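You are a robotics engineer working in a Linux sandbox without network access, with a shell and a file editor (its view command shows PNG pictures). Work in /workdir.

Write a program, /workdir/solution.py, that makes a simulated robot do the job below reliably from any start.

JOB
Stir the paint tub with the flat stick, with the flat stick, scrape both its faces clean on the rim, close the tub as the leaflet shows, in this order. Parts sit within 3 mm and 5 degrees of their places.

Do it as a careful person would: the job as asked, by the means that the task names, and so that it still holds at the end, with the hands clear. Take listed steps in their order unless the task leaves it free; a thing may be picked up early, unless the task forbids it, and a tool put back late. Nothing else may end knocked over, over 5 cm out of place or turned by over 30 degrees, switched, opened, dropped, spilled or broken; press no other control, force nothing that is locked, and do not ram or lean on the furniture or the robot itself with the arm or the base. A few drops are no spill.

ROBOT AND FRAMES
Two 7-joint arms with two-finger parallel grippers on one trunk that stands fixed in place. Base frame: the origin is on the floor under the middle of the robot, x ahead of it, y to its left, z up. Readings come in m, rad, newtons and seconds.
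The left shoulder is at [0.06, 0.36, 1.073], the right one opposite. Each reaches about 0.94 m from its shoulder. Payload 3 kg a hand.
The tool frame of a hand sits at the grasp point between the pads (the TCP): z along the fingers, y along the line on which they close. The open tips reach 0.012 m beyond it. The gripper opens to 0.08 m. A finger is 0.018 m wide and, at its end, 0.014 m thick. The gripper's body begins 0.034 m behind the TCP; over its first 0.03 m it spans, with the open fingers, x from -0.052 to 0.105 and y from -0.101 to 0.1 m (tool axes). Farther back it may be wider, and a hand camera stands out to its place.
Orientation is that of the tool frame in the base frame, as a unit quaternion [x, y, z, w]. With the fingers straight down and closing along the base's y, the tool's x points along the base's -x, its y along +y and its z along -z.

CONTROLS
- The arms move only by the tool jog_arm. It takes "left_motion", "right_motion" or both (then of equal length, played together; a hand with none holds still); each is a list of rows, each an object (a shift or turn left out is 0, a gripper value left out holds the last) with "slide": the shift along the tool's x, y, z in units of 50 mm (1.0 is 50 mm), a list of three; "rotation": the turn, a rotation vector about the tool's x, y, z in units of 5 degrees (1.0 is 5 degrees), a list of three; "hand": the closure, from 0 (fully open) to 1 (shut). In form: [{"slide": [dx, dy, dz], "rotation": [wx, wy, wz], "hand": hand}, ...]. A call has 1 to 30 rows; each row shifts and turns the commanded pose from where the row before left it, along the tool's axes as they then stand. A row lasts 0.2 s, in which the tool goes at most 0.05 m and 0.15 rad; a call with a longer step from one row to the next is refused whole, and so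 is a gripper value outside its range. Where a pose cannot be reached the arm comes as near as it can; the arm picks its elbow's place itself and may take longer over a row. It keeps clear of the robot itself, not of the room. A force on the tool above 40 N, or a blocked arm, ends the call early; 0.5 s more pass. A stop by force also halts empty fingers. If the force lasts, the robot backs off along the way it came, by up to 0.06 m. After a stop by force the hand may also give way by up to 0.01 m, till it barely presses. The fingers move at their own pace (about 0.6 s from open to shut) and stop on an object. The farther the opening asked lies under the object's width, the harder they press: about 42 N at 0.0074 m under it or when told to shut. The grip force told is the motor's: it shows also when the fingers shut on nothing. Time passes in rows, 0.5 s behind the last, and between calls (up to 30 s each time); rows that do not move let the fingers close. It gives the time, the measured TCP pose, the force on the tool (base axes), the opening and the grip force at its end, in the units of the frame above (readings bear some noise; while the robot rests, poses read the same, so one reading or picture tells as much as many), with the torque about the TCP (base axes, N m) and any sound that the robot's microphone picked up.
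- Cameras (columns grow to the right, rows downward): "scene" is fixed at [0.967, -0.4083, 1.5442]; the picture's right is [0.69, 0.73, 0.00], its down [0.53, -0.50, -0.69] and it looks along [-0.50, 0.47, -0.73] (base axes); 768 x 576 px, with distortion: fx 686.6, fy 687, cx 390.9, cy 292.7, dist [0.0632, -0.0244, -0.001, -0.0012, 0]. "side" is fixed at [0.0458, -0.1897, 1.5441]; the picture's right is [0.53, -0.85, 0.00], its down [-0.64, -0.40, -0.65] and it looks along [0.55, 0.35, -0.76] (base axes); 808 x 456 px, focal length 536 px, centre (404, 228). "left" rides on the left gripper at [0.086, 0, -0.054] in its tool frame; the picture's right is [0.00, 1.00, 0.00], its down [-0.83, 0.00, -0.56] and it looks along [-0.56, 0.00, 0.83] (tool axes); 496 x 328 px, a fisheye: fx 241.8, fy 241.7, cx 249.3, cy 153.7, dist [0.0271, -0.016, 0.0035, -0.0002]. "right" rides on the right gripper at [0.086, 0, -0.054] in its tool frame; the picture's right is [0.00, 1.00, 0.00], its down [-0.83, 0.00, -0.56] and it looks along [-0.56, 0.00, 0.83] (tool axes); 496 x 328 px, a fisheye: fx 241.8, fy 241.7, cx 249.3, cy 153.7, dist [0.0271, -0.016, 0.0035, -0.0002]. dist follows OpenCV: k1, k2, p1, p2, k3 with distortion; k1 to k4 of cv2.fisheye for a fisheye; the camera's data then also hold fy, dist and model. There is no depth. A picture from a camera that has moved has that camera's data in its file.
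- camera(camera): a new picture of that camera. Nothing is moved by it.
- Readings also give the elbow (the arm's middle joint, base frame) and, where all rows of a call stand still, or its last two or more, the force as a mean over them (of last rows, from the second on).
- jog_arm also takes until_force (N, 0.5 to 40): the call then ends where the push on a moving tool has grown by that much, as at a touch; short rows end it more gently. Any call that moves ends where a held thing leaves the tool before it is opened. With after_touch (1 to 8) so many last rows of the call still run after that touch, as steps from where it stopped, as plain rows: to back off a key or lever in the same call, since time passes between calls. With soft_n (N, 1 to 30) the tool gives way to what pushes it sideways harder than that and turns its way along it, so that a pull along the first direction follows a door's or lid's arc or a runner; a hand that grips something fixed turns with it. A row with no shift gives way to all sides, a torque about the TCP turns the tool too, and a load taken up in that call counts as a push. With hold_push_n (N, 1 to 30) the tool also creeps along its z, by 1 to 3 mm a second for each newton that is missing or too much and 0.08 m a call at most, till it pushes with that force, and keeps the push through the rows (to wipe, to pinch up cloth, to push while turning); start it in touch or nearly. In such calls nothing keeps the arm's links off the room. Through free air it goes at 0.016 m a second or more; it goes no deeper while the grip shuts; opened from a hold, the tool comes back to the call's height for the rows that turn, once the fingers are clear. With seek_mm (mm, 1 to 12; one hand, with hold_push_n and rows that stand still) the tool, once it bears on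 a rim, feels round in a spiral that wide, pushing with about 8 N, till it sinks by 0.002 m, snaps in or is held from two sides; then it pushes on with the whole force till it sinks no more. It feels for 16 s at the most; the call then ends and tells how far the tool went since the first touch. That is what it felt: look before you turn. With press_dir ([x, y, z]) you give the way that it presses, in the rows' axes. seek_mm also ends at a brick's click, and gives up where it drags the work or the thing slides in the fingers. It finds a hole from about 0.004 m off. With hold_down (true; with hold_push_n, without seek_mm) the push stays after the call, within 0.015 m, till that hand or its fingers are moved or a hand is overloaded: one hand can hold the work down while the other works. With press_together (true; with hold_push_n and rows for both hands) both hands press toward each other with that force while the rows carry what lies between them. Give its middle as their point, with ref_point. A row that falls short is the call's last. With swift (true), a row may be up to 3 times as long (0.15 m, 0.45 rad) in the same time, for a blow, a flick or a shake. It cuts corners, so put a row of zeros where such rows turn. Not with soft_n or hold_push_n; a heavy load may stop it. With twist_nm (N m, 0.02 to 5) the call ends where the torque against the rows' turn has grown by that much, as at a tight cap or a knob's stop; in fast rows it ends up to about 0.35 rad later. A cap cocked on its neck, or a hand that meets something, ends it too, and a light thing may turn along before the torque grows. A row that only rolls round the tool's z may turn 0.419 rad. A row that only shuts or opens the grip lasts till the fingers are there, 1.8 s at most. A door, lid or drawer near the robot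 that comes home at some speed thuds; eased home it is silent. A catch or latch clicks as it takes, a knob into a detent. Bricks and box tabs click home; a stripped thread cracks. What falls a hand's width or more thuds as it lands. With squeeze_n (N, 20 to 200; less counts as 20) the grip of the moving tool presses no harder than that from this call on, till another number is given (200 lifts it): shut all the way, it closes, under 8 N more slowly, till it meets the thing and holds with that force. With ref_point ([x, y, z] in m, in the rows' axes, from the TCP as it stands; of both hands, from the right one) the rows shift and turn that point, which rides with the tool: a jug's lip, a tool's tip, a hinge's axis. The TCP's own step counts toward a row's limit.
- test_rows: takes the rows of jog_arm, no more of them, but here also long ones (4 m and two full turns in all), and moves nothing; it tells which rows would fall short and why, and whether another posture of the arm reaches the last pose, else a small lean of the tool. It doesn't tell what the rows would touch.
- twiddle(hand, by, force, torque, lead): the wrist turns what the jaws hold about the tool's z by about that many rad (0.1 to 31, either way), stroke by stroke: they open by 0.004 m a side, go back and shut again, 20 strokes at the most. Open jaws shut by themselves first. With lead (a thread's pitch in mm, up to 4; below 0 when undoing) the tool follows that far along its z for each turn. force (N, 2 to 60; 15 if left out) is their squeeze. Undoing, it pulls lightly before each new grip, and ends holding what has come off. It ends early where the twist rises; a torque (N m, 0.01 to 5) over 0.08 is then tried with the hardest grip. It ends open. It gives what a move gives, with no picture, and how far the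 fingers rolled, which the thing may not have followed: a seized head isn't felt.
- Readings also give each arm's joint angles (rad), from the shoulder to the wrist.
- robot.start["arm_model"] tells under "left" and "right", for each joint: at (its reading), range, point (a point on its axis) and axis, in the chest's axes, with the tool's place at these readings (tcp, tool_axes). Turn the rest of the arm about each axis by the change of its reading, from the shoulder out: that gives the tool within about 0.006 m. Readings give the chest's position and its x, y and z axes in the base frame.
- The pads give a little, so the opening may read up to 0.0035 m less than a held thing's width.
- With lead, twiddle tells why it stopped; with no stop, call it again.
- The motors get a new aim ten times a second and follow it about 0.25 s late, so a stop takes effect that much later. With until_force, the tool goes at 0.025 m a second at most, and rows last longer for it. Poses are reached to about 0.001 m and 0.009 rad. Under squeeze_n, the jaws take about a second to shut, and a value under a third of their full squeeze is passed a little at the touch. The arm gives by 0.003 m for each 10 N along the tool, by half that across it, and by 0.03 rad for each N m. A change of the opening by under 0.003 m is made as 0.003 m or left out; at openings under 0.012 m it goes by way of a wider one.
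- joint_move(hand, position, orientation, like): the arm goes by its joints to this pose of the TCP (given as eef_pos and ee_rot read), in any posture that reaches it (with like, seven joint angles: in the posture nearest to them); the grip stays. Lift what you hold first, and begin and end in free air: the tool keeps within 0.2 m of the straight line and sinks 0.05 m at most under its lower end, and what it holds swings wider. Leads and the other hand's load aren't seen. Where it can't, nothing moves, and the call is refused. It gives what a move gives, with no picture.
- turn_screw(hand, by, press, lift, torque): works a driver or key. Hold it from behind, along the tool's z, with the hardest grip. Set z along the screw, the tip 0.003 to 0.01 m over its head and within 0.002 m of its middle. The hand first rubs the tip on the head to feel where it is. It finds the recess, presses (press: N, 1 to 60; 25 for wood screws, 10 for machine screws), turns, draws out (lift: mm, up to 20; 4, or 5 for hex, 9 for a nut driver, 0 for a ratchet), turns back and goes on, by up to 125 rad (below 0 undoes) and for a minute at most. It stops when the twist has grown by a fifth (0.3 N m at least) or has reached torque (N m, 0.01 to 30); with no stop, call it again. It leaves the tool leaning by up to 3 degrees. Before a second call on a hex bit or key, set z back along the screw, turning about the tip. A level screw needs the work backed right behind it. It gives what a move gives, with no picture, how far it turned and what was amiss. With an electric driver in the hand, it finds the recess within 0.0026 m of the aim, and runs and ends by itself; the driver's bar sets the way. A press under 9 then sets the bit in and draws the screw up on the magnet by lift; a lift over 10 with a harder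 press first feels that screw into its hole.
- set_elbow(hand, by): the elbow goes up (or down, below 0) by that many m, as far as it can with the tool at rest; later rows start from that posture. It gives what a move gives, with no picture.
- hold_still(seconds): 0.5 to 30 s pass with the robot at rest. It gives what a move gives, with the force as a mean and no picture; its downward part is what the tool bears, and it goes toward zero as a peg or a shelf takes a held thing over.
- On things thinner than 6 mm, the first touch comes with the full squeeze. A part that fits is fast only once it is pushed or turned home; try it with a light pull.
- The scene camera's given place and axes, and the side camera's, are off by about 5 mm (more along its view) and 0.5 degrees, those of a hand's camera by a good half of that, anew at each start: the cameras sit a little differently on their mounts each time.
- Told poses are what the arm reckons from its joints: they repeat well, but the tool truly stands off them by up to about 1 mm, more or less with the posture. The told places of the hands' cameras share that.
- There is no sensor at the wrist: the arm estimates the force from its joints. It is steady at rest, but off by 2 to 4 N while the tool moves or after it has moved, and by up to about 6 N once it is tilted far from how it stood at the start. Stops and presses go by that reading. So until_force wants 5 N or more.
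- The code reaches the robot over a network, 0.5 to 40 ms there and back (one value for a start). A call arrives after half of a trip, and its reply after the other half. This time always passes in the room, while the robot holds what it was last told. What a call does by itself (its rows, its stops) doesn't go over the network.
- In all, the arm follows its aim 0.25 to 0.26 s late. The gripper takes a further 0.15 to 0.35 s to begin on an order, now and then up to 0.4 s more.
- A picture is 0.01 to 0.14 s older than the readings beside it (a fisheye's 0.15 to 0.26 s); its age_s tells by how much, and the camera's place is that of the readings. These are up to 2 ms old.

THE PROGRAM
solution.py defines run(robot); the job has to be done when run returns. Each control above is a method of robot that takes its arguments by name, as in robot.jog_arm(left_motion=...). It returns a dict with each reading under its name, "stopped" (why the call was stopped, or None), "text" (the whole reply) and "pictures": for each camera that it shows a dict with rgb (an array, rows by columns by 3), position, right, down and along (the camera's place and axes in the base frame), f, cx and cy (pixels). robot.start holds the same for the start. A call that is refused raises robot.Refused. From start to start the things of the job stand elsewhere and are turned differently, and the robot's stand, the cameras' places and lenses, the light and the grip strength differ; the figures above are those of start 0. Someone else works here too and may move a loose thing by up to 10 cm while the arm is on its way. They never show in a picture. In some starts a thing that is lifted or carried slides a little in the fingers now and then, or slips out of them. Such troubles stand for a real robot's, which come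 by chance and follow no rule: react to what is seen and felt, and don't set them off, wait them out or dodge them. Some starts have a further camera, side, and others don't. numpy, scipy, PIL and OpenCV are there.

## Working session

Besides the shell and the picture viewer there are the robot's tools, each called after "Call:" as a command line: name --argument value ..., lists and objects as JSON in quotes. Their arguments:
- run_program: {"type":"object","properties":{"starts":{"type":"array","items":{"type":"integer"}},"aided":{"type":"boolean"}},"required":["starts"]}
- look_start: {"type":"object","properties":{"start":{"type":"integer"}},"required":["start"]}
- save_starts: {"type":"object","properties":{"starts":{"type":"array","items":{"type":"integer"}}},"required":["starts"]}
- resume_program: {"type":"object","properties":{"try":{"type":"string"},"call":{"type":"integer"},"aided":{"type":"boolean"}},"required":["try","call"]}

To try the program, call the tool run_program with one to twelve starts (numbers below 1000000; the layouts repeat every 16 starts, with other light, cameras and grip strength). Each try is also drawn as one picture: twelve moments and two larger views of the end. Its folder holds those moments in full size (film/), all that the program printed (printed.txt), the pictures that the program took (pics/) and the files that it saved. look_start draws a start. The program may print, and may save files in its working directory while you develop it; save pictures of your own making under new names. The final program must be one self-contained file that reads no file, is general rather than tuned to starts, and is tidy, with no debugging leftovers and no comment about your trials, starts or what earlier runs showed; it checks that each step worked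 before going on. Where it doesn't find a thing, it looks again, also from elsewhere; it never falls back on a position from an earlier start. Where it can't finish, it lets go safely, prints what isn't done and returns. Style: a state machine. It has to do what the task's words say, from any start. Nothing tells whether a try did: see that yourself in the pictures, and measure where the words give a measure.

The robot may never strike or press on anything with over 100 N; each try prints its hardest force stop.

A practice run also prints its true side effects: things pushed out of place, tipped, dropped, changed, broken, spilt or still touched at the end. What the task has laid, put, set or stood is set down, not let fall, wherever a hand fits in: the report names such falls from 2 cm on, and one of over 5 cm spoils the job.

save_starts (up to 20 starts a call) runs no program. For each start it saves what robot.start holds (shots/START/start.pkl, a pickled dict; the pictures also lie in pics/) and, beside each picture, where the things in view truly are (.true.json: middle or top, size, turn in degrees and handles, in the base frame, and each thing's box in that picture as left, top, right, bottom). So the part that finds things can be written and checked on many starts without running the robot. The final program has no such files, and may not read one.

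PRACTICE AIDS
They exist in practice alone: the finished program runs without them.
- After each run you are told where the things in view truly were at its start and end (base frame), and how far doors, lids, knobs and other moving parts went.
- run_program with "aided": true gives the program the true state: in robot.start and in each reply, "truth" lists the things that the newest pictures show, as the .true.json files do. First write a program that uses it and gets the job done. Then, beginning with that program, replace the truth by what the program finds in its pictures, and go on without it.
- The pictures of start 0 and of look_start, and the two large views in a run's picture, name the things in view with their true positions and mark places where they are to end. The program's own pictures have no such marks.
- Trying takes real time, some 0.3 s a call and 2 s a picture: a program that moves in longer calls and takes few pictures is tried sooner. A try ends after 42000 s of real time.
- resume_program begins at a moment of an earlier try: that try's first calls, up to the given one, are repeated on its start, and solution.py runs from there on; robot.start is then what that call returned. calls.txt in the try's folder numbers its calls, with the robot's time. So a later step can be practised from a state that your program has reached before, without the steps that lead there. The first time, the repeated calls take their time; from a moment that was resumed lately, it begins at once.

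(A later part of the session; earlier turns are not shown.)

```bash
cd /workdir && wc -l src/*.py && cat dev/mk.sh && cat dev/tip.py && ls runs | tail -5
```

```text
  105 src/10_base.py
  114 src/20_arm.py
  205 src/25_shapes.py
   68 src/30_camera.py
   71 src/40_world.py
  247 src/50_hand.py
  113 src/60_fit.py
  155 src/62_find.py
  241 src/65_sight.py
  234 src/70_plan.py
  385 src/80_job.py
 1938 total
#!/bin/bash
cd /workdir; (cat src/*.py; sed -n '1,/^def absorb/p' dev/aid.py | head -n -1; cat dev/log.py "$@") > solution.py; python -c "import ast;ast.parse(open('/workdir/solution.py').read())"
def _cal(self):
    _JOB[:]=[self]; w=self.world
    keep=RESTS['sieve']; RESTS['sieve']=keep[1:2]; self.survey(); self.todo=['sieve']; rg=np.random.default_rng(int(abs(w.things['sieve'][0,3])*1e7))
    self.sight.inspect_part('sieve'); RESTS['sieve']=keep; P=w.things['sieve']
    with w.supposing('sieve',None):
        handy=[(rg.random()*2,Q) for x,y in free_spots(w) for Q in turned(pose([x,y,TABLE+keep[0][1]],rot(Y*keep[0][0])),30)]
        for t in loose_takes(self.hands,'sieve',P):
            if abs(t.grasp[2,0])>0.6 and abs(t.grasp[2,1])<0.01 and np.isfinite(plan_laying(t.hand,'sieve',inv(t.grasp),handy)[0]): break
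    self.grasp('sieve',t,0.03); self.hand.glide(shifted(self.hand.pose,LIFT*2)); self.handy=handy; self.lay_part()
    for h in self.hands: self.sight.overview(h)
    self.sight.close_views(middle_of('sieve',w.things['sieve']),0.1,0.12)
    print([t for t in self.hand.robot.camera(camera='scene')['truth'] if t['name']=='sieve'])
Job.run=_cal
031_start36
031_start38
031_start41
031_start44
031_start47
```

```bash
cd /workdir && cat src/10_base.py src/20_arm.py src/25_shapes.py
```

```text
import contextlib
import functools
import itertools
import math
from collections import namedtuple

import cv2
import numpy as np
from scipy import ndimage
from scipy.optimize import least_squares
from scipy.spatial.transform import Rotation

# ---------------------------------------------------------------- geometry

X, Y, Z = np.eye(3)
DEG = math.pi / 180


def unit(v):
    v = np.asarray(v, float)
    return v / np.maximum(np.linalg.norm(v, axis=-1, keepdims=True), 1e-12)


def norm(v):
    return float(np.linalg.norm(v))


def rot(v):
    return Rotation.from_rotvec(np.reshape(v, (-1, 3))).as_matrix().reshape(np.shape(v) + (3,))


def rotvec(R):
    return Rotation.from_matrix(R).as_rotvec()


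def angle(a, b):
    return math.acos(np.clip(unit(a) @ unit(b), -1, 1))


def heading(a):
    return np.stack([np.cos(a), np.sin(a), np.zeros_like(a)], -1)


def pose(p=(0, 0, 0), R=np.eye(3)):
    T = np.zeros(np.broadcast_shapes(np.shape(p)[:-1], np.shape(R)[:-2]) + (4, 4))
    T[..., :3, :3], T[..., :3, 3], T[..., 3, 3] = R, p, 1
    return T


def frame(p, z, y=None):
    """The pose at p with this z axis and a y axis as near to y as may be."""
    z = unit(z)
    if y is None:
        y = Y if abs(z[1]) < 0.9 else X
    y = unit(y - z * (y @ z))
    return pose(p, np.column_stack([np.cross(y, z), y, z]))


def spin(v):
    return pose(R=rot(v))


def shifted(T, d):
    T = T.copy()
    T[..., :3, 3] += d
    return T


def inv(T):
    return np.linalg.inv(T)


def apply(T, points):
    return points @ np.swapaxes(T[..., :3, :3], -1, -2) + T[..., None, :3, 3]


def between(A, B, s):
    """The pose at the fraction s of the straight way from A to B."""
    turn = rotvec(A[:3, :3].T @ B[:3, :3])
    return pose(A[:3, 3] + s * (B[:3, 3] - A[:3, 3]), A[:3, :3] @ rot(turn * s))


def apart(A, B):
    """Distance and angle between two poses."""
    return norm(B[:3, 3] - A[:3, 3]), norm(rotvec(A[:3, :3].T @ B[:3, :3]))


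def divide(way, step, turn):
    """The poses after the first along a polyline of poses, at most step and turn apart."""
    out = []
    for A, B in zip(way, way[1:]):
        d, a = apart(A, B)
        n = max(1, math.ceil(max(d / step, a / turn)))
        out += [between(A, B, (i + 1) / n) for i in range(n)]
    return out


class Trouble(Exception):
    """A step did not work out; the state machine looks again and retries."""


class Missing(Trouble):
    """A thing is not where it was last seen."""


# ---------------------------------------------------------------- arm model

def balls(xs, ys, zs, r):
    return np.array([[x, y, z, r] for x in xs for y in ys for z in zs])


HAND_BALLS = np.vstack([
    balls([-0.016, 0.016], np.linspace(-0.086, 0.086, 9), [-0.05, -0.072], 0.016),
    balls([0], np.linspace(-0.072, 0.072, 5), [-0.1, -0.125], 0.034),
    balls([-0.044], [-0.012, 0.012], [-0.042, -0.06, -0.078], 0.009),
    balls([0.088], [0], [-0.054], 0.022),
    balls([0.075], [0], [-0.08], 0.02),
    balls([0.055], [0], [-0.105], 0.02),
    balls([0], [0], [-0.15, -0.185, -0.215, -0.24], 0.053),
])


FINGER_BALLS = np.vstack([balls([-0.006, 0.006], [0.003, 0.011], [0.009, 0.001], 0.003),
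                          balls([0], [0.012], [-0.008], 0.011), balls([0], [0.022], [-0.024], 0.013)])


def finger_balls(opening):
    """Balls that cover both fingers at this opening (or each of these), in the tool frame."""
    one = FINGER_BALLS + np.asarray(opening)[..., None, None] * [0, 0.5, 0, 0]
    return np.concatenate([one, one * [1, -1, 1, 1]], -2)


def place_balls(T, local):
    centres = apply(T, local[..., :3])
    return np.concatenate([centres, np.broadcast_to(local[..., 3:], centres.shape[:-1] + (1,))], -1)


class Arm:
    """Forward and inverse kinematics of one arm, for many postures at once."""

    def __init__(self, model, chest):
        self.zero = np.array(model["at"])
        self.low, self.high = np.array(model["range"]).T
        self.points = np.array(model["point"]) + chest
        self.axes = unit(model["axis"])
        x, y, z = model["tool_axes"]
        self.tool = frame(np.array(model["tcp"]) + chest, np.array(z), np.array(y))
        self.cross = np.array([np.cross(np.eye(3), a) for a in self.axes])
        self.shoulder, _, upper, elbow, wrist = self.points[:5]
        back = self.axes[4] * np.sign(self.axes[4] @ (elbow - wrist))
        hinge, side = self.axes[3], self.axes[5]
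        self.link_balls = [
            (2, np.array([[*(self.shoulder + s * (upper - self.shoulder)), 0.07] for s in (0.3, 0.6, 0.9)]
                         + [[*(elbow + s * hinge), 0.062] for s in (-0.055, 0.055)])),
            (4, np.array([[*wrist, 0.066]] + [[*(wrist + s * back), 0.06] for s in (0.17, 0.24, 0.31)]
                         + [[*(wrist + s * back + t * side), 0.052]
                            for s, t in ((0, 0.08), (0.06, 0.08), (0.12, 0.06))]))]

    def links(self, q):
        d = np.atleast_2d(q) - self.zero
        T, out = np.eye(4), []
        for i, K in enumerate(self.cross):
            J = np.tile(np.eye(4), (len(d), 1, 1))
            J[:, :3, :3] += np.sin(d[:, i, None, None]) * K + (1 - np.cos(d[:, i, None, None])) * (K @ K)
            J[:, :3, 3] = self.points[i] - J[:, :3, :3] @ self.points[i]
            T = T @ J
            out.append(T)
        return out

    def forward(self, q):
        return self.links(q)[-1] @ self.tool

    def arm_balls(self, q):
        links = self.links(q)
        return np.concatenate([place_balls(links[i], b) for i, b in self.link_balls], 1)

    def solve(self, goals, seeds, rounds=30):
        """Damped least squares from the seeds. Gives the postures and which of them reach."""
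        q = np.array(seeds, float)
        for k in range(rounds + 1):
            links = self.links(q)
            T = links[-1] @ self.tool
            error = np.hstack([goals[:, :3, 3] - T[:, :3, 3],
                               0.3 * rotvec(goals[:, :3, :3] @ np.swapaxes(T[:, :3, :3], 1, 2))])
            size = np.linalg.norm(error, axis=1)
            if k == rounds or size.max() < 1e-4:
                return q, size < 5e-4
            J = np.empty((len(q), 6, 7))
            for i, L in enumerate(links):
                axis = L[:, :3, :3] @ self.axes[i]
                point = L[:, :3, :3] @ self.points[i] + L[:, :3, 3]
                J[:, :3, i], J[:, 3:, i] = np.cross(axis, T[:, :3, 3] - point), 0.3 * axis
            Jt = np.swapaxes(J, 1, 2)
            damping = (1e-5 + 0.02 * size)[:, None, None] * np.eye(6)
            step = (Jt @ np.linalg.solve(J @ Jt + damping, error[..., None]))[..., 0]
            step /= np.maximum(1, np.abs(step).max(1, keepdims=True) / 0.5)
            q = np.clip(q + step, self.low, self.high)

    def seeds(self, goal):
        """Elbow-up postures that face the goal, with several swivels and turns of the wrist."""
        reach = goal[:3, 3] - 0.2 * goal[:3, 2] - self.shoulder
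        sign = self.axes[0][2]
        base = sign * math.atan2(reach[1], reach[0])
        out = np.array([[base - 0.6 * s, 0.3, s, 1.7, 0, 1.1, 0] for s in (0, -0.7, 0.7)])
        rolls = []
        for q, T in zip(out, self.forward(out)):
            x = T[:3, :3].T @ goal[:3, 0]
            roll = sign * math.atan2(x[1], x[0])
            rolls.append([[*q[:6], r] for r in (roll - 2 * math.pi, roll, roll + 2 * math.pi)
                          if self.low[6] - 0.7 < r < self.high[6] + 0.7])
        return np.clip(sum(rolls, []), self.low, self.high)

    def slack(self, q):
        """How far (rad) postures are from a joint's stop, a straight elbow or a straight wrist."""
        q = np.atleast_2d(q)
        stops = np.minimum(q - self.low, self.high - q).min(1)
        return np.minimum(stops, q[:, 3] - 0.55)


# ---------------------------------------------------------------- the shapes of things

TABLE = 0.74
TUB_FLOOR, TUB_HEIGHT, PAINT_LEVEL = 0.006, 0.08, 0.035
VESSELS = ("glass", "tub")
STICK_LENGTH, GLASS_FLOOR = 0.2, 0.012
LEAFLET_HALF, LEAFLET_RISE, LEAFLET_RUN, LEAFLET_DEPTH = 0.21, 0.265, 0.135, 0.195


def mm(values):
    return np.array(values, float) / 1000


# Round things, along their own z from the foot up: the corners (height, radius) of the outside, and other rims.
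PROFILES = {
    "tub": mm([(0, 57.7), (25.5, 57.7), (25.5, 48.5), (80, 48.5)]),
    "glass": mm([(0, 24), (100, 24)]),
    "lid": mm([(0.3, 54.6), (10.4, 54.6), (10.4, 17.7), (29.1, 17.7), (29.1, 15), (40.7, 15)]),
    "ring": mm([(0.5, 23.9), (12.5, 23.9)]),
    "sieve": mm([(1.5, 10.6), (21.7, 11), (21.7, 14.65), (29.6, 14.65)]),
    "spout": mm([(0.2, 20.25), (23.1, 20.25), (32.8, 8.85), (35.9, 8.85), (35.9, 4.4), (46.8, 4.4), (50.8, 3.1)]),
    "cap": mm([(0.4, 8.15), (20.4, 8.1)]),
}
RIMS = {"tub": mm([(25.5, 49.7)]), "lid": mm([(40.7, 12)]), "ring": mm([(0.5, 19.4), (12.5, 19.4)]), "sieve": mm([(29.6, 8.25)])}
BORES = {"ring": 0.0194}
PLAIN = ("ring", "spout", "cap")  # Of one dark colour, so that only their silhouettes show.

# Flat things: their plane in the thing's frame, the corners of the outline in it, and half the thickness.
SLABS = {
    "tub": (pose([0, 0, -TUB_FLOOR / 2]), mm([(-65, -65), (65, -65), (65, 65), (-65, 65)]), TUB_FLOOR / 2),
    "stick": (spin(X * 90 * DEG), mm([(-12.5, 8), (-9, 2), (-4, 0), (4, 0), (9, 2), (12.5, 8), (12.5, 190),
                                      (9, 197), (4, 200), (-4, 200), (-9, 197), (-12.5, 190)]), 0.001),
    "leaflet": (spin(X * math.atan2(LEAFLET_RISE, LEAFLET_RUN)),
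                mm([(-210, 0), (210, 0), (210, 297), (-210, 297)]), 0.0005),
}

# What a camera sees of a gripper, in the tool frame; the finger is the one at +y, with the jaws shut.
FINGER_BOXES = mm([[(-9.5, 1.2, -10), (9.5, 14.5, 12.5)], [(-10, 5, -20), (10, 24, 0)], [(-11, 12, -36), (11, 36, -14)]])
PAD_EDGES = mm([[(9, 2, 9.3), (9, 8, 9.3)], [(9, 9.4, -3.5), (9, 9.4, 7.5)], [(-7, 9.15, -5), (7, 9.15, -5)],
                [(-9, 2, -5.3), (-9, 8, -5.3)], [(-9, 0.4, -4), (-9, 0.4, 1)]])
PALM_BOX = mm([(-33, -110, -100), (33, 110, -33)])

# How the parts can lie on the table: tilt of the axis and height of the foot. The first is the handiest.
RESTS = {
    "lid": [(0.0, 0.0)],
    "ring": [(0.0, 0.0)],
    "sieve": [(79 * DEG, 0.0103), (0.0, 0.0), (180 * DEG, 0.0298)],
    "spout": [(90 * DEG, 0.0205), (121 * DEG, 0.0295), (0.0, 0.0)],
    "cap": [(90 * DEG, 0.0084), (0.0, 0.0)],
}


def kind_of(name):
    return name.split()[-1]


def levelled(P):
    """The same pose of a round thing, turned about its axis so that its y axis is level."""
    return frame(P[:3, 3], P[:3, 2], np.cross(Z, P[:3, 2]) if abs(P[2, 2]) < 0.97 else Y)


def yaw_of(P):
    return math.atan2(-P[0, 1], P[1, 1])


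@functools.cache
def cylinders(kind, pick=max):
    """Cylinders (from, to, radius) round a thing or, with pick=min, inside it."""
    if kind == "stick":
        return [(0.0, STICK_LENGTH, 0.0125)]
    out = [(-TUB_FLOOR, 0.0, 0.092)] if kind == "tub" and pick is max else []
    for a, b in zip(PROFILES[kind], PROFILES[kind][1:]):
        if b[0] > a[0]:
            cuts = np.linspace(a, b, 2 + int(abs(b[1] - a[1]) / 0.004))
            out += [(p[0], q[0], pick(p[1], q[1])) for p, q in zip(cuts, cuts[1:])]
    return out


def bulk_of(name):
    """The middle of a thing's bulk, in its own frame."""
    if name == "leaflet":
        return np.array([0, LEAFLET_RUN, LEAFLET_RISE]) / 2
    low, high, radius = np.array(cylinders(kind_of(name))).T
    return np.average((low + high) / 2, weights=(high - low) * radius ** 2) * Z


def middle_of(name, T):
    return apply(T, bulk_of(name)[None])[..., 0, :]


def cover(name):
    """Balls that cover a thing, in its own frame."""
    out = []
    for low, high, radius in cylinders(kind_of(name)):
        r = min(radius, max(high - low, 0.006) / 2)
        around = [0 * X] if radius - r < 0.002 else [(radius - r) * heading(a * 30 * DEG) for a in range(12)]
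        for z in np.linspace(low + r, high - r, math.ceil(max(high - low - 2 * r, 0) / (1.5 * r)) + 1):
            out += [[*(p + z * Z), r] for p in around]
    return np.array(out)


def distance_to(name, T, points):
    """Distance of points from the thing at T, below zero inside it."""
    local = (points - T[:3, 3]) @ T[:3, :3]
    x, y, z = np.moveaxis(local, -1, 0)
    if name == "leaflet":
        front = (z * LEAFLET_RUN - y * LEAFLET_RISE) / math.hypot(LEAFLET_RUN, LEAFLET_RISE)
        return np.maximum.reduce([np.abs(x) - LEAFLET_HALF, front, z - LEAFLET_RISE, y - LEAFLET_DEPTH]) - 0.004
    gaps = []
    for low, high, radius in cylinders(kind_of(name)):
        a, b = np.hypot(x, y) - radius, np.maximum(low - z, z - high)
        gaps.append(np.hypot(np.maximum(a, 0), np.maximum(b, 0)) + np.minimum(np.maximum(a, b), 0))
    return np.minimum.reduce(gaps)


def sight_lines(T, points, eye):
    """Starts and ways of the lines from points to the eye, in the frame T."""
    return (points - T[:3, 3]) @ T[:3, :3], (eye - points) @ T[:3, :3]


def span(start, way, low, high):
    """The stretch (0 to 1) of lines in which a coordinate lies between low and high."""
    way = np.where(np.abs(way) < 1e-9, 1e-9, way)
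    a, b = (low - start) / way, (high - start) / way
    return np.maximum(np.minimum(a, b), 0), np.minimum(np.maximum(a, b), 1)


def crosses_box(start, way, low, high):
    first, last = span(start, way, low, high)
    return first.max(-1) < last.min(-1)


def crosses_round(kind, start, way, margin):
    def radius_at(t):
        return np.hypot(start[..., 0] + t * way[..., 0], start[..., 1] + t * way[..., 1])

    nearest = -(start[..., :2] * way[..., :2]).sum(-1) / np.maximum((way[..., :2] ** 2).sum(-1), 1e-12)
    hit = np.zeros(nearest.shape, bool)
    for low, high, radius in cylinders(kind, min):
        first, last = span(start[..., 2], way[..., 2], low - margin, high + margin)
        inside = (first < last) & (radius_at(np.clip(nearest, first, last)) < radius + margin)
        if kind in BORES:
            inside &= np.maximum(radius_at(first), radius_at(last)) > BORES[kind] - margin
        hit |= inside
    return hit


def hides(name, T, points, eye, margin):
    """Whether the thing at T, grown by the margin, stands between points and the eye."""
    kind = kind_of(name)
    if kind in PROFILES:
        return crosses_round(kind, *sight_lines(T, points, eye), margin)
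    plane, corners, half = SLABS[kind]
    return crosses_box(*sight_lines(T @ plane, points, eye),
                       np.r_[corners.min(0), -half] - margin, np.r_[corners.max(0), half] + margin)


def round_lines(kind, eye, spacing):
    """Points and directions on the rims and on the flanks of a round thing, for each eye in its frame."""
    profile = PROFILES[kind]
    closed = np.vstack([[0, 0], profile, [profile[-1, 0], 0]])
    ways = unit(np.diff(closed, axis=0))
    convex = ways[:-1, 1] * ways[1:, 0] - ways[:-1, 0] * ways[1:, 1] > 0.4
    for height, radius in [*profile[convex], *RIMS.get(kind, [])]:
        a = np.linspace(0, 2 * math.pi, max(round(2 * math.pi * radius / spacing), 8), endpoint=False)
        out = np.broadcast_to(heading(a), (len(eye), len(a), 3))
        yield radius * out + height * Z, np.cross(Z, out)
    for (h0, r0), (h1, r1) in zip(profile, profile[1:]):
        if h1 - h0 > 0.003:
            touch = (r0 - (eye[:, 2] - h0) * (r0 - r1) / (h1 - h0)) / np.maximum(np.hypot(eye[:, 0], eye[:, 1]), 1e-6)
            count = max(round((h1 - h0) / spacing), 1)
            s = ((np.arange(count) + 0.5) / count)[:, None]
            for side in (1, -1):
                out = heading(np.arctan2(eye[:, 1], eye[:, 0]) + side * np.arccos(np.clip(touch, -1, 1)))[:, None]
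                along = ((r1 - r0) * out + (h1 - h0) * Z) * (np.abs(touch) < 1)[:, None, None]
                yield r0 * out + h0 * Z + s * along, along + 0 * s


def flat_lines(kind, eye, spacing):
    """Points and directions on the silhouette of a flat thing, for each eye in its frame."""
    plane, corners, half = SLABS[kind]
    eye = apply(inv(plane), eye)
    corners = np.pad(corners, ((0, 0), (0, 1)))
    for a, b in zip(corners, np.roll(corners, -1, 0)):
        count = max(round(norm(b - a) / spacing), 1)
        edge_seen = (eye - a) @ np.cross(b - a, Z) > 0
        depth = half * np.sign(eye[:, 2]) * np.where(edge_seen, -1, 1)
        points = a + np.outer((np.arange(count) + 0.5) / count, b - a) + depth[:, None, None] * Z
        yield apply(plane, points), 0 * points + plane[:3, :3] @ (b - a)


def outline(name, poses, eye, spacing):
    """For each pose of a thing: points on its edges, their directions, and which of them it does not hide itself."""
    kind = kind_of(name)
    eye = apply(inv(poses), eye[None])[:, 0]
    lines = [*(round_lines(kind, eye, spacing) if kind in PROFILES else ()),
             *(flat_lines(kind, eye, spacing) if kind in SLABS else ())]
    points, tangents = (np.concatenate(parts, 1) for parts in zip(*lines))
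    seen = tangents.any(-1)
    if kind in PROFILES:
        rays = eye[:, None] - points
        seen &= ~crosses_round(kind, points - rays * (kind in PLAIN), rays * (1 + (kind in PLAIN)), -0.0002)
    return apply(poses, points), tangents @ np.swapaxes(poses[:, :3, :3], 1, 2), seen
```

```bash
cd /workdir && cat src/30_camera.py src/40_world.py src/50_hand.py
```

```text
# ---------------------------------------------------------------- the hands' cameras

def camera_pose(picture):
    return frame(picture["position"], picture["along"], np.array(picture["down"]))


class View:
    """One picture of a hand's fisheye camera. Its colour is brightness, redness and blueness, as logarithms."""

    def __init__(self, picture, hand):
        self.hand, self.told = hand, camera_pose(picture)
        self.grippers = [(each.pose, each.width) for each in (hand, hand.other) if each is hand or each.load]
        self.loads = {each.load: each.held for each in (hand, hand.other) if each.load}
        self.focal = np.array([picture["f"], picture["fy"]])
        self.centre = np.array([picture["cx"], picture["cy"]])
        self.dist = picture["dist"]
        self.rgb = np.asarray(picture["rgb"], np.float32)
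        self.tone = np.log(self.rgb + 25)
        logs = np.log(cv2.GaussianBlur(self.rgb, (0, 0), 0.8) + 8)
        self.colour = np.dstack([logs.max(-1), logs[..., 0] - logs[..., 1], logs[..., 2] - logs[..., 1]])

    @property
    def pose(self):
        return self.told @ self.hand.camera_error

    @property
    def eye(self):
        return self.pose[:3, 3]

    def project(self, points):
        c = (points - self.eye) @ self.pose[:3, :3]
        r = np.maximum(np.hypot(c[..., 0], c[..., 1]), 1e-9)
        t, k = np.minimum(np.arctan2(r, c[..., 2]), 1.5), self.dist
        bent = t * (1 + t ** 2 * (k[0] + t ** 2 * (k[1] + t ** 2 * (k[2] + t ** 2 * k[3]))))
        return c[..., :2] * (bent / r)[..., None] * self.focal + self.centre

    def sample(self, image, points):
        """The values of an image of this view where these points of the room are seen."""
        pixels = self.project(points).astype(np.float32).reshape(-1, 2)
        count = len(pixels)
        pixels = np.pad(pixels, ((0, -count % 1024), (0, 0))).reshape(-1, 1024, 2)
        values = cv2.remap(image, pixels, None, cv2.INTER_LINEAR, borderMode=cv2.BORDER_REPLICATE)
        return values.reshape(-1, *image.shape[2:])[:count].reshape(points.shape[:-1] + image.shape[2:])

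    def pixel_steps(self, points, tangents):
        """Shifts in the room that move points of a line by one pixel across it and along it."""
        ray = points - self.eye
        size = np.linalg.norm(ray, axis=-1, keepdims=True) / self.focal[0]
        across = unit(np.cross(ray, tangents))
        return across * size, unit(np.cross(across, ray)) * size

    def pad_lines(self):
        """Points and directions on the edges of the pads of this camera's own hand."""
        tool, opening = self.grippers[0]
        ends = apply(tool, np.vstack([(PAD_EDGES + opening / 2 * Y) * [1, side, 1] for side in (1, -1)]))
        return np.vstack(np.linspace(ends[:, 0], ends[:, 1], 3)), np.tile(ends[:, 1] - ends[:, 0], (3, 1))

    def shows(self, points):
        """Whether points lie in the picture and clear of the grippers."""
        pixels = self.project(points)
        seen = ((pixels > 4) & (pixels < np.array(self.rgb.shape[1::-1]) - 5)).all(-1)
        seen &= np.linalg.norm(pixels - self.centre, axis=-1) < 1.06 * self.focal[0]
        for tool, opening in self.grippers:
            start, way = sight_lines(tool, points, self.eye)
            seen &= ~crosses_box(start, way, *PALM_BOX)
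            for side, (low, high) in itertools.product(([1, 1, 1], [1, -1, 1]), FINGER_BOXES + opening / 2 * Y):
                seen &= ~crosses_box(start * side, way * side, low, high)
        return seen
# ---------------------------------------------------------------- the room

# The room is not looked at beyond the table, so the arms keep within SIDE_LIMIT, and out of the corner beside and
# behind each shoulder where things hang on a wall (x up to, |y| from, z from and to).
SIDE_LIMIT = 0.58
WALL_HOOKS = (0.25, 0.488, 1.25, 1.335)


class World:
    """Where things were last seen, how far balls stay from them, and what they hide."""

    def __init__(self):
        self.things = {}
        self.stack = ["tub"]
        self.footholds = []
        self.level = TABLE + LEAFLET_RISE  # Nothing goes lower until the tall things have been found.

    @contextlib.contextmanager
    def supposing(self, name, T):
        """For a while the thing is at T or, with None, nowhere."""
        before = self.things.pop(name, None)
        if T is not None:
            self.things[name] = T
        try:
            yield
        finally:
            self.things.pop(name, None)
            if before is not None:
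                self.things[name] = before

    def put(self, name, T):
        """Notes where a thing is. The tub and what has been fitted to it go together."""
        if name in self.stack and name in self.things:
            shift = (T - self.things[name])[:3, 3]
            self.things.update({part: shifted(self.things[part], shift) for part in self.stack})
        self.things[name] = T

    def gap_to_things(self, spheres, skip=()):
        gap = SIDE_LIMIT - np.abs(spheres[..., 1])
        for name, T in self.things.items():
            if name not in skip:
                gap = np.minimum(gap, distance_to(name, T, spheres[..., :3]))
        return (gap - spheres[..., 3]).min(-1)

    def gap_to_table(self, spheres):
        return (spheres[..., 2] - spheres[..., 3] - self.level).min(-1)

    @staticmethod
    def gap_to_hooks(spheres):
        x, y, z, radius = np.moveaxis(spheres, -1, 0)
        front, side, low, high = WALL_HOOKS
        outside = np.maximum([x - front, side - np.abs(y), low - z, z - high], 0)
        return (np.linalg.norm(outside, axis=0) - radius).min(-1)

    def gap(self, spheres, skip=()):
        """The least of all gaps. That to the hooks counts for more, as their corner holds a margin already."""
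        return np.minimum.reduce([self.gap_to_things(spheres, skip), self.gap_to_table(spheres),
                                  4 * self.gap_to_hooks(spheres)])

    def in_sight(self, view, points, name, margin=0.0015):
        """Whether the view shows these points of the named thing; the glass hides nothing."""
        seen = view.shows(points)
        live = np.nonzero(seen)
        hidden = np.zeros(len(live[0]), bool)
        for other, T in {**self.things, **view.loads}.items():
            if other not in (name, "glass"):
                hidden |= hides(other, T, points[live], view.eye, margin)
        seen[live] = ~hidden
        return seen


# ---------------------------------------------------------------- moving a hand

OPEN, FINGERTIP = 0.08, 0.012


class Hand:
    """One arm with its gripper and camera."""

    def __init__(self, robot, side, world, readings):
        self.robot, self.side, self.world, self.readings = robot, side, world, readings
        self.arm = Arm(robot.start["arm_model"][side], np.array(robot.start["chest position"]))
        self.aim = self.pose
        self.mount = inv(self.pose) @ camera_pose(robot.start["pictures"][side])
        self.camera_error = pose()
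        self.other = None
        self.rest = self.arm.solve(frame([0.4, 0.38 * np.sign(self.arm.shoulder[1]), 1.38], -Z, Y)[None],
                                   [[0, -0.4, 0, 1.7, 0, 1.8, 0]])[0][0]
        self.load = None
        self.in_hand = None
        self.grip = 0.0
        self.opening = OPEN
        self.clicked = False
        self.random = np.random.default_rng(0)

    def read(self, name):
        return np.array(self.readings[f"{self.side}_{name}"], float)

    @property
    def pose(self):
        return pose(self.read("eef_pos"), Rotation.from_quat(self.read("ee_rot")).as_matrix())

    @property
    def joints(self):
        return self.read("joint angles")

    @property
    def width(self):
        return float(self.read("width"))

    @property
    def held(self):
        return self.pose @ self.in_hand

    @property
    def parked(self):
        return apart(self.pose, self.arm.forward(self.rest)[0])[0] < 0.02

    @property
    def station(self):
        """The posture that the other arm has to reckon with: an empty hand is parked while that one works."""
        return self.joints if self.load else self.rest

    def call(self, control, **arguments):
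        reply = getattr(self.robot, control)(**arguments)
        self.readings.update(reply)
        self.clicked |= "heard: snap" in reply["text"]
        return reply

    # -- clearance

    def body(self, q):
        """Balls of the whole arm in these postures, with what the hand holds."""
        local = [HAND_BALLS, finger_balls(self.opening)]
        if self.load:
            local.append(place_balls(self.in_hand, cover(self.load)))
        return np.concatenate([self.arm.arm_balls(q), place_balls(self.arm.forward(q), np.vstack(local))], 1)

    def gap_to_robot(self, spheres, posture):
        """Distance from the other arm in that posture and from the mast between the two."""
        arm = self.other.arm
        hand = apply(arm.forward(posture)[0], -0.07 * Z[None])[0]
        other = np.vstack([arm.arm_balls(posture)[0], place_balls(arm.forward(posture)[0], HAND_BALLS[-4:]),
                           [*hand, 0.115], [*arm.shoulder, 0.12]])
        d = np.linalg.norm(spheres[..., None, :3] - other[:, :3], axis=-1) - other[:, 3]
        mast = np.hypot(spheres[..., 0], spheres[..., 1]) - 0.08
        return (np.minimum(d.min(-1), mast) - spheres[..., 3]).min(-1)

    def follow(self, ways, start=None):
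        """For each way (a row of poses): the best posture to begin in, and the room (m) that it leaves."""
        seeds = [self.arm.seeds(way[0]) if start is None else [start] for way in ways]
        owner = np.repeat(np.arange(len(ways)), [len(s) for s in seeds])
        q, ok = self.arm.solve(ways[owner, 0], np.vstack(seeds))
        first, room = q, np.where(ok, 1.0, -1.0)
        for k in range(ways.shape[1]):
            live = np.flatnonzero(room > 0)
            if not len(live):
                break
            q = q.copy()
            q[live], ok = self.arm.solve(ways[owner[live], k], q[live], 12)
            links = self.arm.arm_balls(q[live])
            wrist = place_balls(ways[owner[live], k], HAND_BALLS[-4:])
            room[live] = np.minimum.reduce([
                room[live], np.where(ok, 1, -1), 0.1 * self.arm.slack(q[live]), self.world.gap(links) - 0.01,
                self.gap_to_robot(np.concatenate([links, wrist], 1), self.other.station) - 0.03])
        ease = np.minimum(room, 0.035) - 0.004 * np.abs(first[:, 2]) - 0.001 * np.abs(first[:, 6] - self.joints[6])
        best = [max(np.flatnonzero(owner == i), key=lambda j: ease[j] - (room[j] <= 0)) for i in range(len(ways))]
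        return first[best], room[best]

    def rate(self, ways, opening, touching=(), start=None, bias=0.0):
        """A cost for each way, infinite where it cannot be taken, and the posture to begin it in."""
        body = place_balls(ways, HAND_BALLS)
        fingers = place_balls(ways, finger_balls(np.reshape(opening, (-1, 1))))
        gap = np.minimum(self.world.gap_to_things(body), self.world.gap_to_things(fingers, touching)).min(1)
        gap = np.minimum(gap, 2 * self.world.gap_to_table(body).min(1))
        rough = 3 * np.maximum(1 - gap / 0.018, 0) ** 2 + bias
        free = np.flatnonzero((gap > 0.003) & (self.world.gap_to_table(fingers).min(1) > 0))
        free = free[np.argsort(rough[free])[:1200]]
        cost, q = np.full(len(ways), np.inf), np.zeros((len(ways), 7))
        if len(free):
            q[free], room = self.follow(ways[free], start)
            strain = 3 * np.maximum(1 - room / 0.03, 0) ** 2 + 0.02 * np.abs(q[free, 6] - self.joints[6])
            cost[free] = np.where(room > 0.002, rough[free] + strain, np.inf)
        return cost, q

    # -- moves

    def jog(self, rows, **options):
        return self.call("jog_arm", **{f"{self.side}_motion": rows}, **options)

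    def send(self, way, step, turn=0.12, **options):
        """Commands straight moves through these poses. Gives the last reply."""
        poses = divide([self.aim, *way], step, turn)
        for i in range(0, len(poses), 30):
            chunk = [self.aim] + poses[i:i + 30]
            steps = [inv(A) @ B for A, B in zip(chunk, chunk[1:])]
            reply = self.jog([{"slide": (D[:3, 3] / 0.05).tolist(),
                               "rotation": (rotvec(D[:3, :3]) / (5 * DEG)).tolist()} for D in steps], **options)
            if reply["stopped"] or "out of reach" in reply["text"]:
                self.aim = min(divide(chunk, 0.0002, 0.002), key=lambda T: np.dot(apart(T, self.pose), [1, 0.1]))
                if apart(self.aim, self.pose)[0] > 0.003:
                    self.aim = self.pose
                break
            self.aim = chunk[-1]
        return reply

    def glide(self, *way, step=0.025, turn=0.12):
        """Straight moves through free air. Raises Trouble where the arm is stopped or falls short."""
        for _ in range(2):
            reply = self.send(way, step, turn)
            if reply["stopped"]:
                raise Trouble(f"the {self.side} hand was stopped: {reply['stopped']}")
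            distance, turned = apart(self.pose, way[-1])
            if distance < 0.004 and turned < 0.04:
                return
            self.aim, way = self.pose, way[-1:]
        raise Trouble(f"the {self.side} hand fell short by {distance:.3f} m")

    def feel(self, goal, force, step=0.004):
        """A slow straight move that ends at a touch. Tells whether there was one."""
        reply = self.send([goal], step, until_force=force)
        if self.load and not self.holds():
            raise Trouble(f"the {self.load} has left the {self.side} hand")
        return bool(reply["stopped"])

    def holds(self):
        return self.load is not None and self.width > max(self.grip - 0.004, 0.0008)

    def settle(self, goal, within=0.0006):
        """Trims the aim until the hand really stands at the goal."""
        for _ in range(3):
            error = goal[:3, 3] - self.pose[:3, 3]
            if norm(error) < within:
                return
            self.send([shifted(self.aim, 0.7 * error)], 0.01)

    def jaws(self, opening, **options):
        self.opening = opening
        return self.jog([{"hand": float(1 - opening / OPEN)}], **options)

    def route_room(self, routes):
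        """The clearance that routes in joint space (each a row of postures) have to spare; less will do at tight ends."""
        s = np.linspace(0, 1, 13)[:, None]
        q = (routes[:, :-1, None] * (1 - s) + routes[:, 1:, None] * s).reshape(-1, 7)
        spheres, tool = self.body(q), self.arm.forward(q)[:, :3, 3]
        gap = np.minimum.reduce([self.world.gap(spheres, skip=(self.load,)),
                                 self.gap_to_robot(spheres[:, spheres[0, :, 3] > 0.03], self.other.joints) - 0.02,
                                 np.linalg.norm(tool[:, :2] - self.arm.shoulder[:2], axis=1) - 0.18])
        gap = gap.reshape(len(routes), -1)
        needed = np.clip(np.minimum(gap[:, :1], gap[:, -1:]) - 0.004, 0.002, 0.03)
        leaving = gap[:, :1] - 0.004 + 0.1 * np.linalg.norm(tool - tool[0], axis=1).reshape(gap.shape)
        return (gap - np.minimum(needed, leaving)).min(1)

    def route_to(self, end):
        """Postures that lead through free air to the posture end, or None."""
        ends = np.array([self.joints, end])
        if self.route_room(ends[None])[0] >= 0:
            return ends
        lifts = np.array([[0.0, 0.04, 0.08, 0.14, 0.2, 0.28]]).T * Z
        raised = [self.arm.solve(np.array([shifted(T, d) for d in lifts]), np.tile(q, (6, 1)))[0]
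                  for T, q in zip(self.arm.forward(ends), ends)]
        pairs = np.array(list(itertools.product(*raised)))
        middles = pairs.mean(1)
        straight = self.arm.solve(np.array([between(*self.arm.forward(pair), 0.5) for pair in pairs]), middles)[0]
        strays = (straight + self.random.normal(0, spread, straight.shape) for spread in np.linspace(0.1, 0.5, 12))
        for vias in (middles, straight, *strays):
            routes = np.array([[ends[0], a, via, b, end] for (a, b), via in zip(pairs, vias)])
            routes[:, 2] = np.clip(routes[:, 2], self.arm.low + 0.05, self.arm.high - 0.05)
            routes = routes[self.route_room(routes) >= 0]
            if len(routes):
                route = routes[np.linalg.norm(np.diff(routes, axis=1), axis=2).sum(1).argmin()]
                route = np.delete(route, 2, 0) if vias is middles else route
                return route[np.r_[True, np.abs(np.diff(route, axis=0)).max(1) > 1e-3]]
        return None

    def travel(self, goal, q, route=None):
        """Through free air to the goal, arriving in the posture q."""
        route = self.route_to(q) if route is None else route
        if route is None:
            raise Trouble(f"no clear way for the {self.side} arm")
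        for a, b in zip(route, route[1:]):
            n = math.ceil(max(np.abs(b - a)[:6].max() / 0.9, abs(b[6] - a[6]) / 2.5, 0.01))
            for k in range(1, n + 1):
                via = a + (b - a) * k / n
                self.move_joints(goal if np.allclose(via, q) else self.arm.forward(via)[0], via)

    def move_joints(self, T, q):
        """Goes by the joints to the pose T in the posture q or, where that is refused, glides along the same way."""
        try:
            reply = self.call("joint_move", hand=self.side, position=T[:3, 3].tolist(),
                              orientation=Rotation.from_matrix(T[:3, :3]).as_quat().tolist(), like=q.tolist())
        except self.robot.Refused:
            self.glide(*self.arm.forward(np.linspace(self.joints, q, 6)[1:-1]), T)
            return
        self.aim = self.pose if reply["stopped"] else T
        if reply["stopped"]:
            raise Trouble(f"the {self.side} arm was stopped: {reply['stopped']}")

    def go(self, goals, bias=0.0):
        """Through free air to the easiest of the goals. Tells whether any could be reached."""
        self.other.park()
        cost, q = self.rate(goals[:, None], self.opening, bias=bias)
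        cost += 0.05 * np.abs(q - self.joints).sum(1)
        for best in np.argsort(cost)[:min(np.isfinite(cost).sum(), 4)]:
            route = self.route_to(q[best])
            if route is not None:
                self.travel(goals[best], q[best], route)
                return True
        return False

    def park(self):
        if not self.load and not self.parked:
            self.travel(self.arm.forward(self.rest)[0], self.rest)

    def look(self):
        """A picture by this hand's camera. Pictures lag behind the readings, so the arm comes to rest first."""
        self.call("hold_still", seconds=0.5)
        return View(self.robot.camera(camera=self.side)["pictures"][self.side], self)
```

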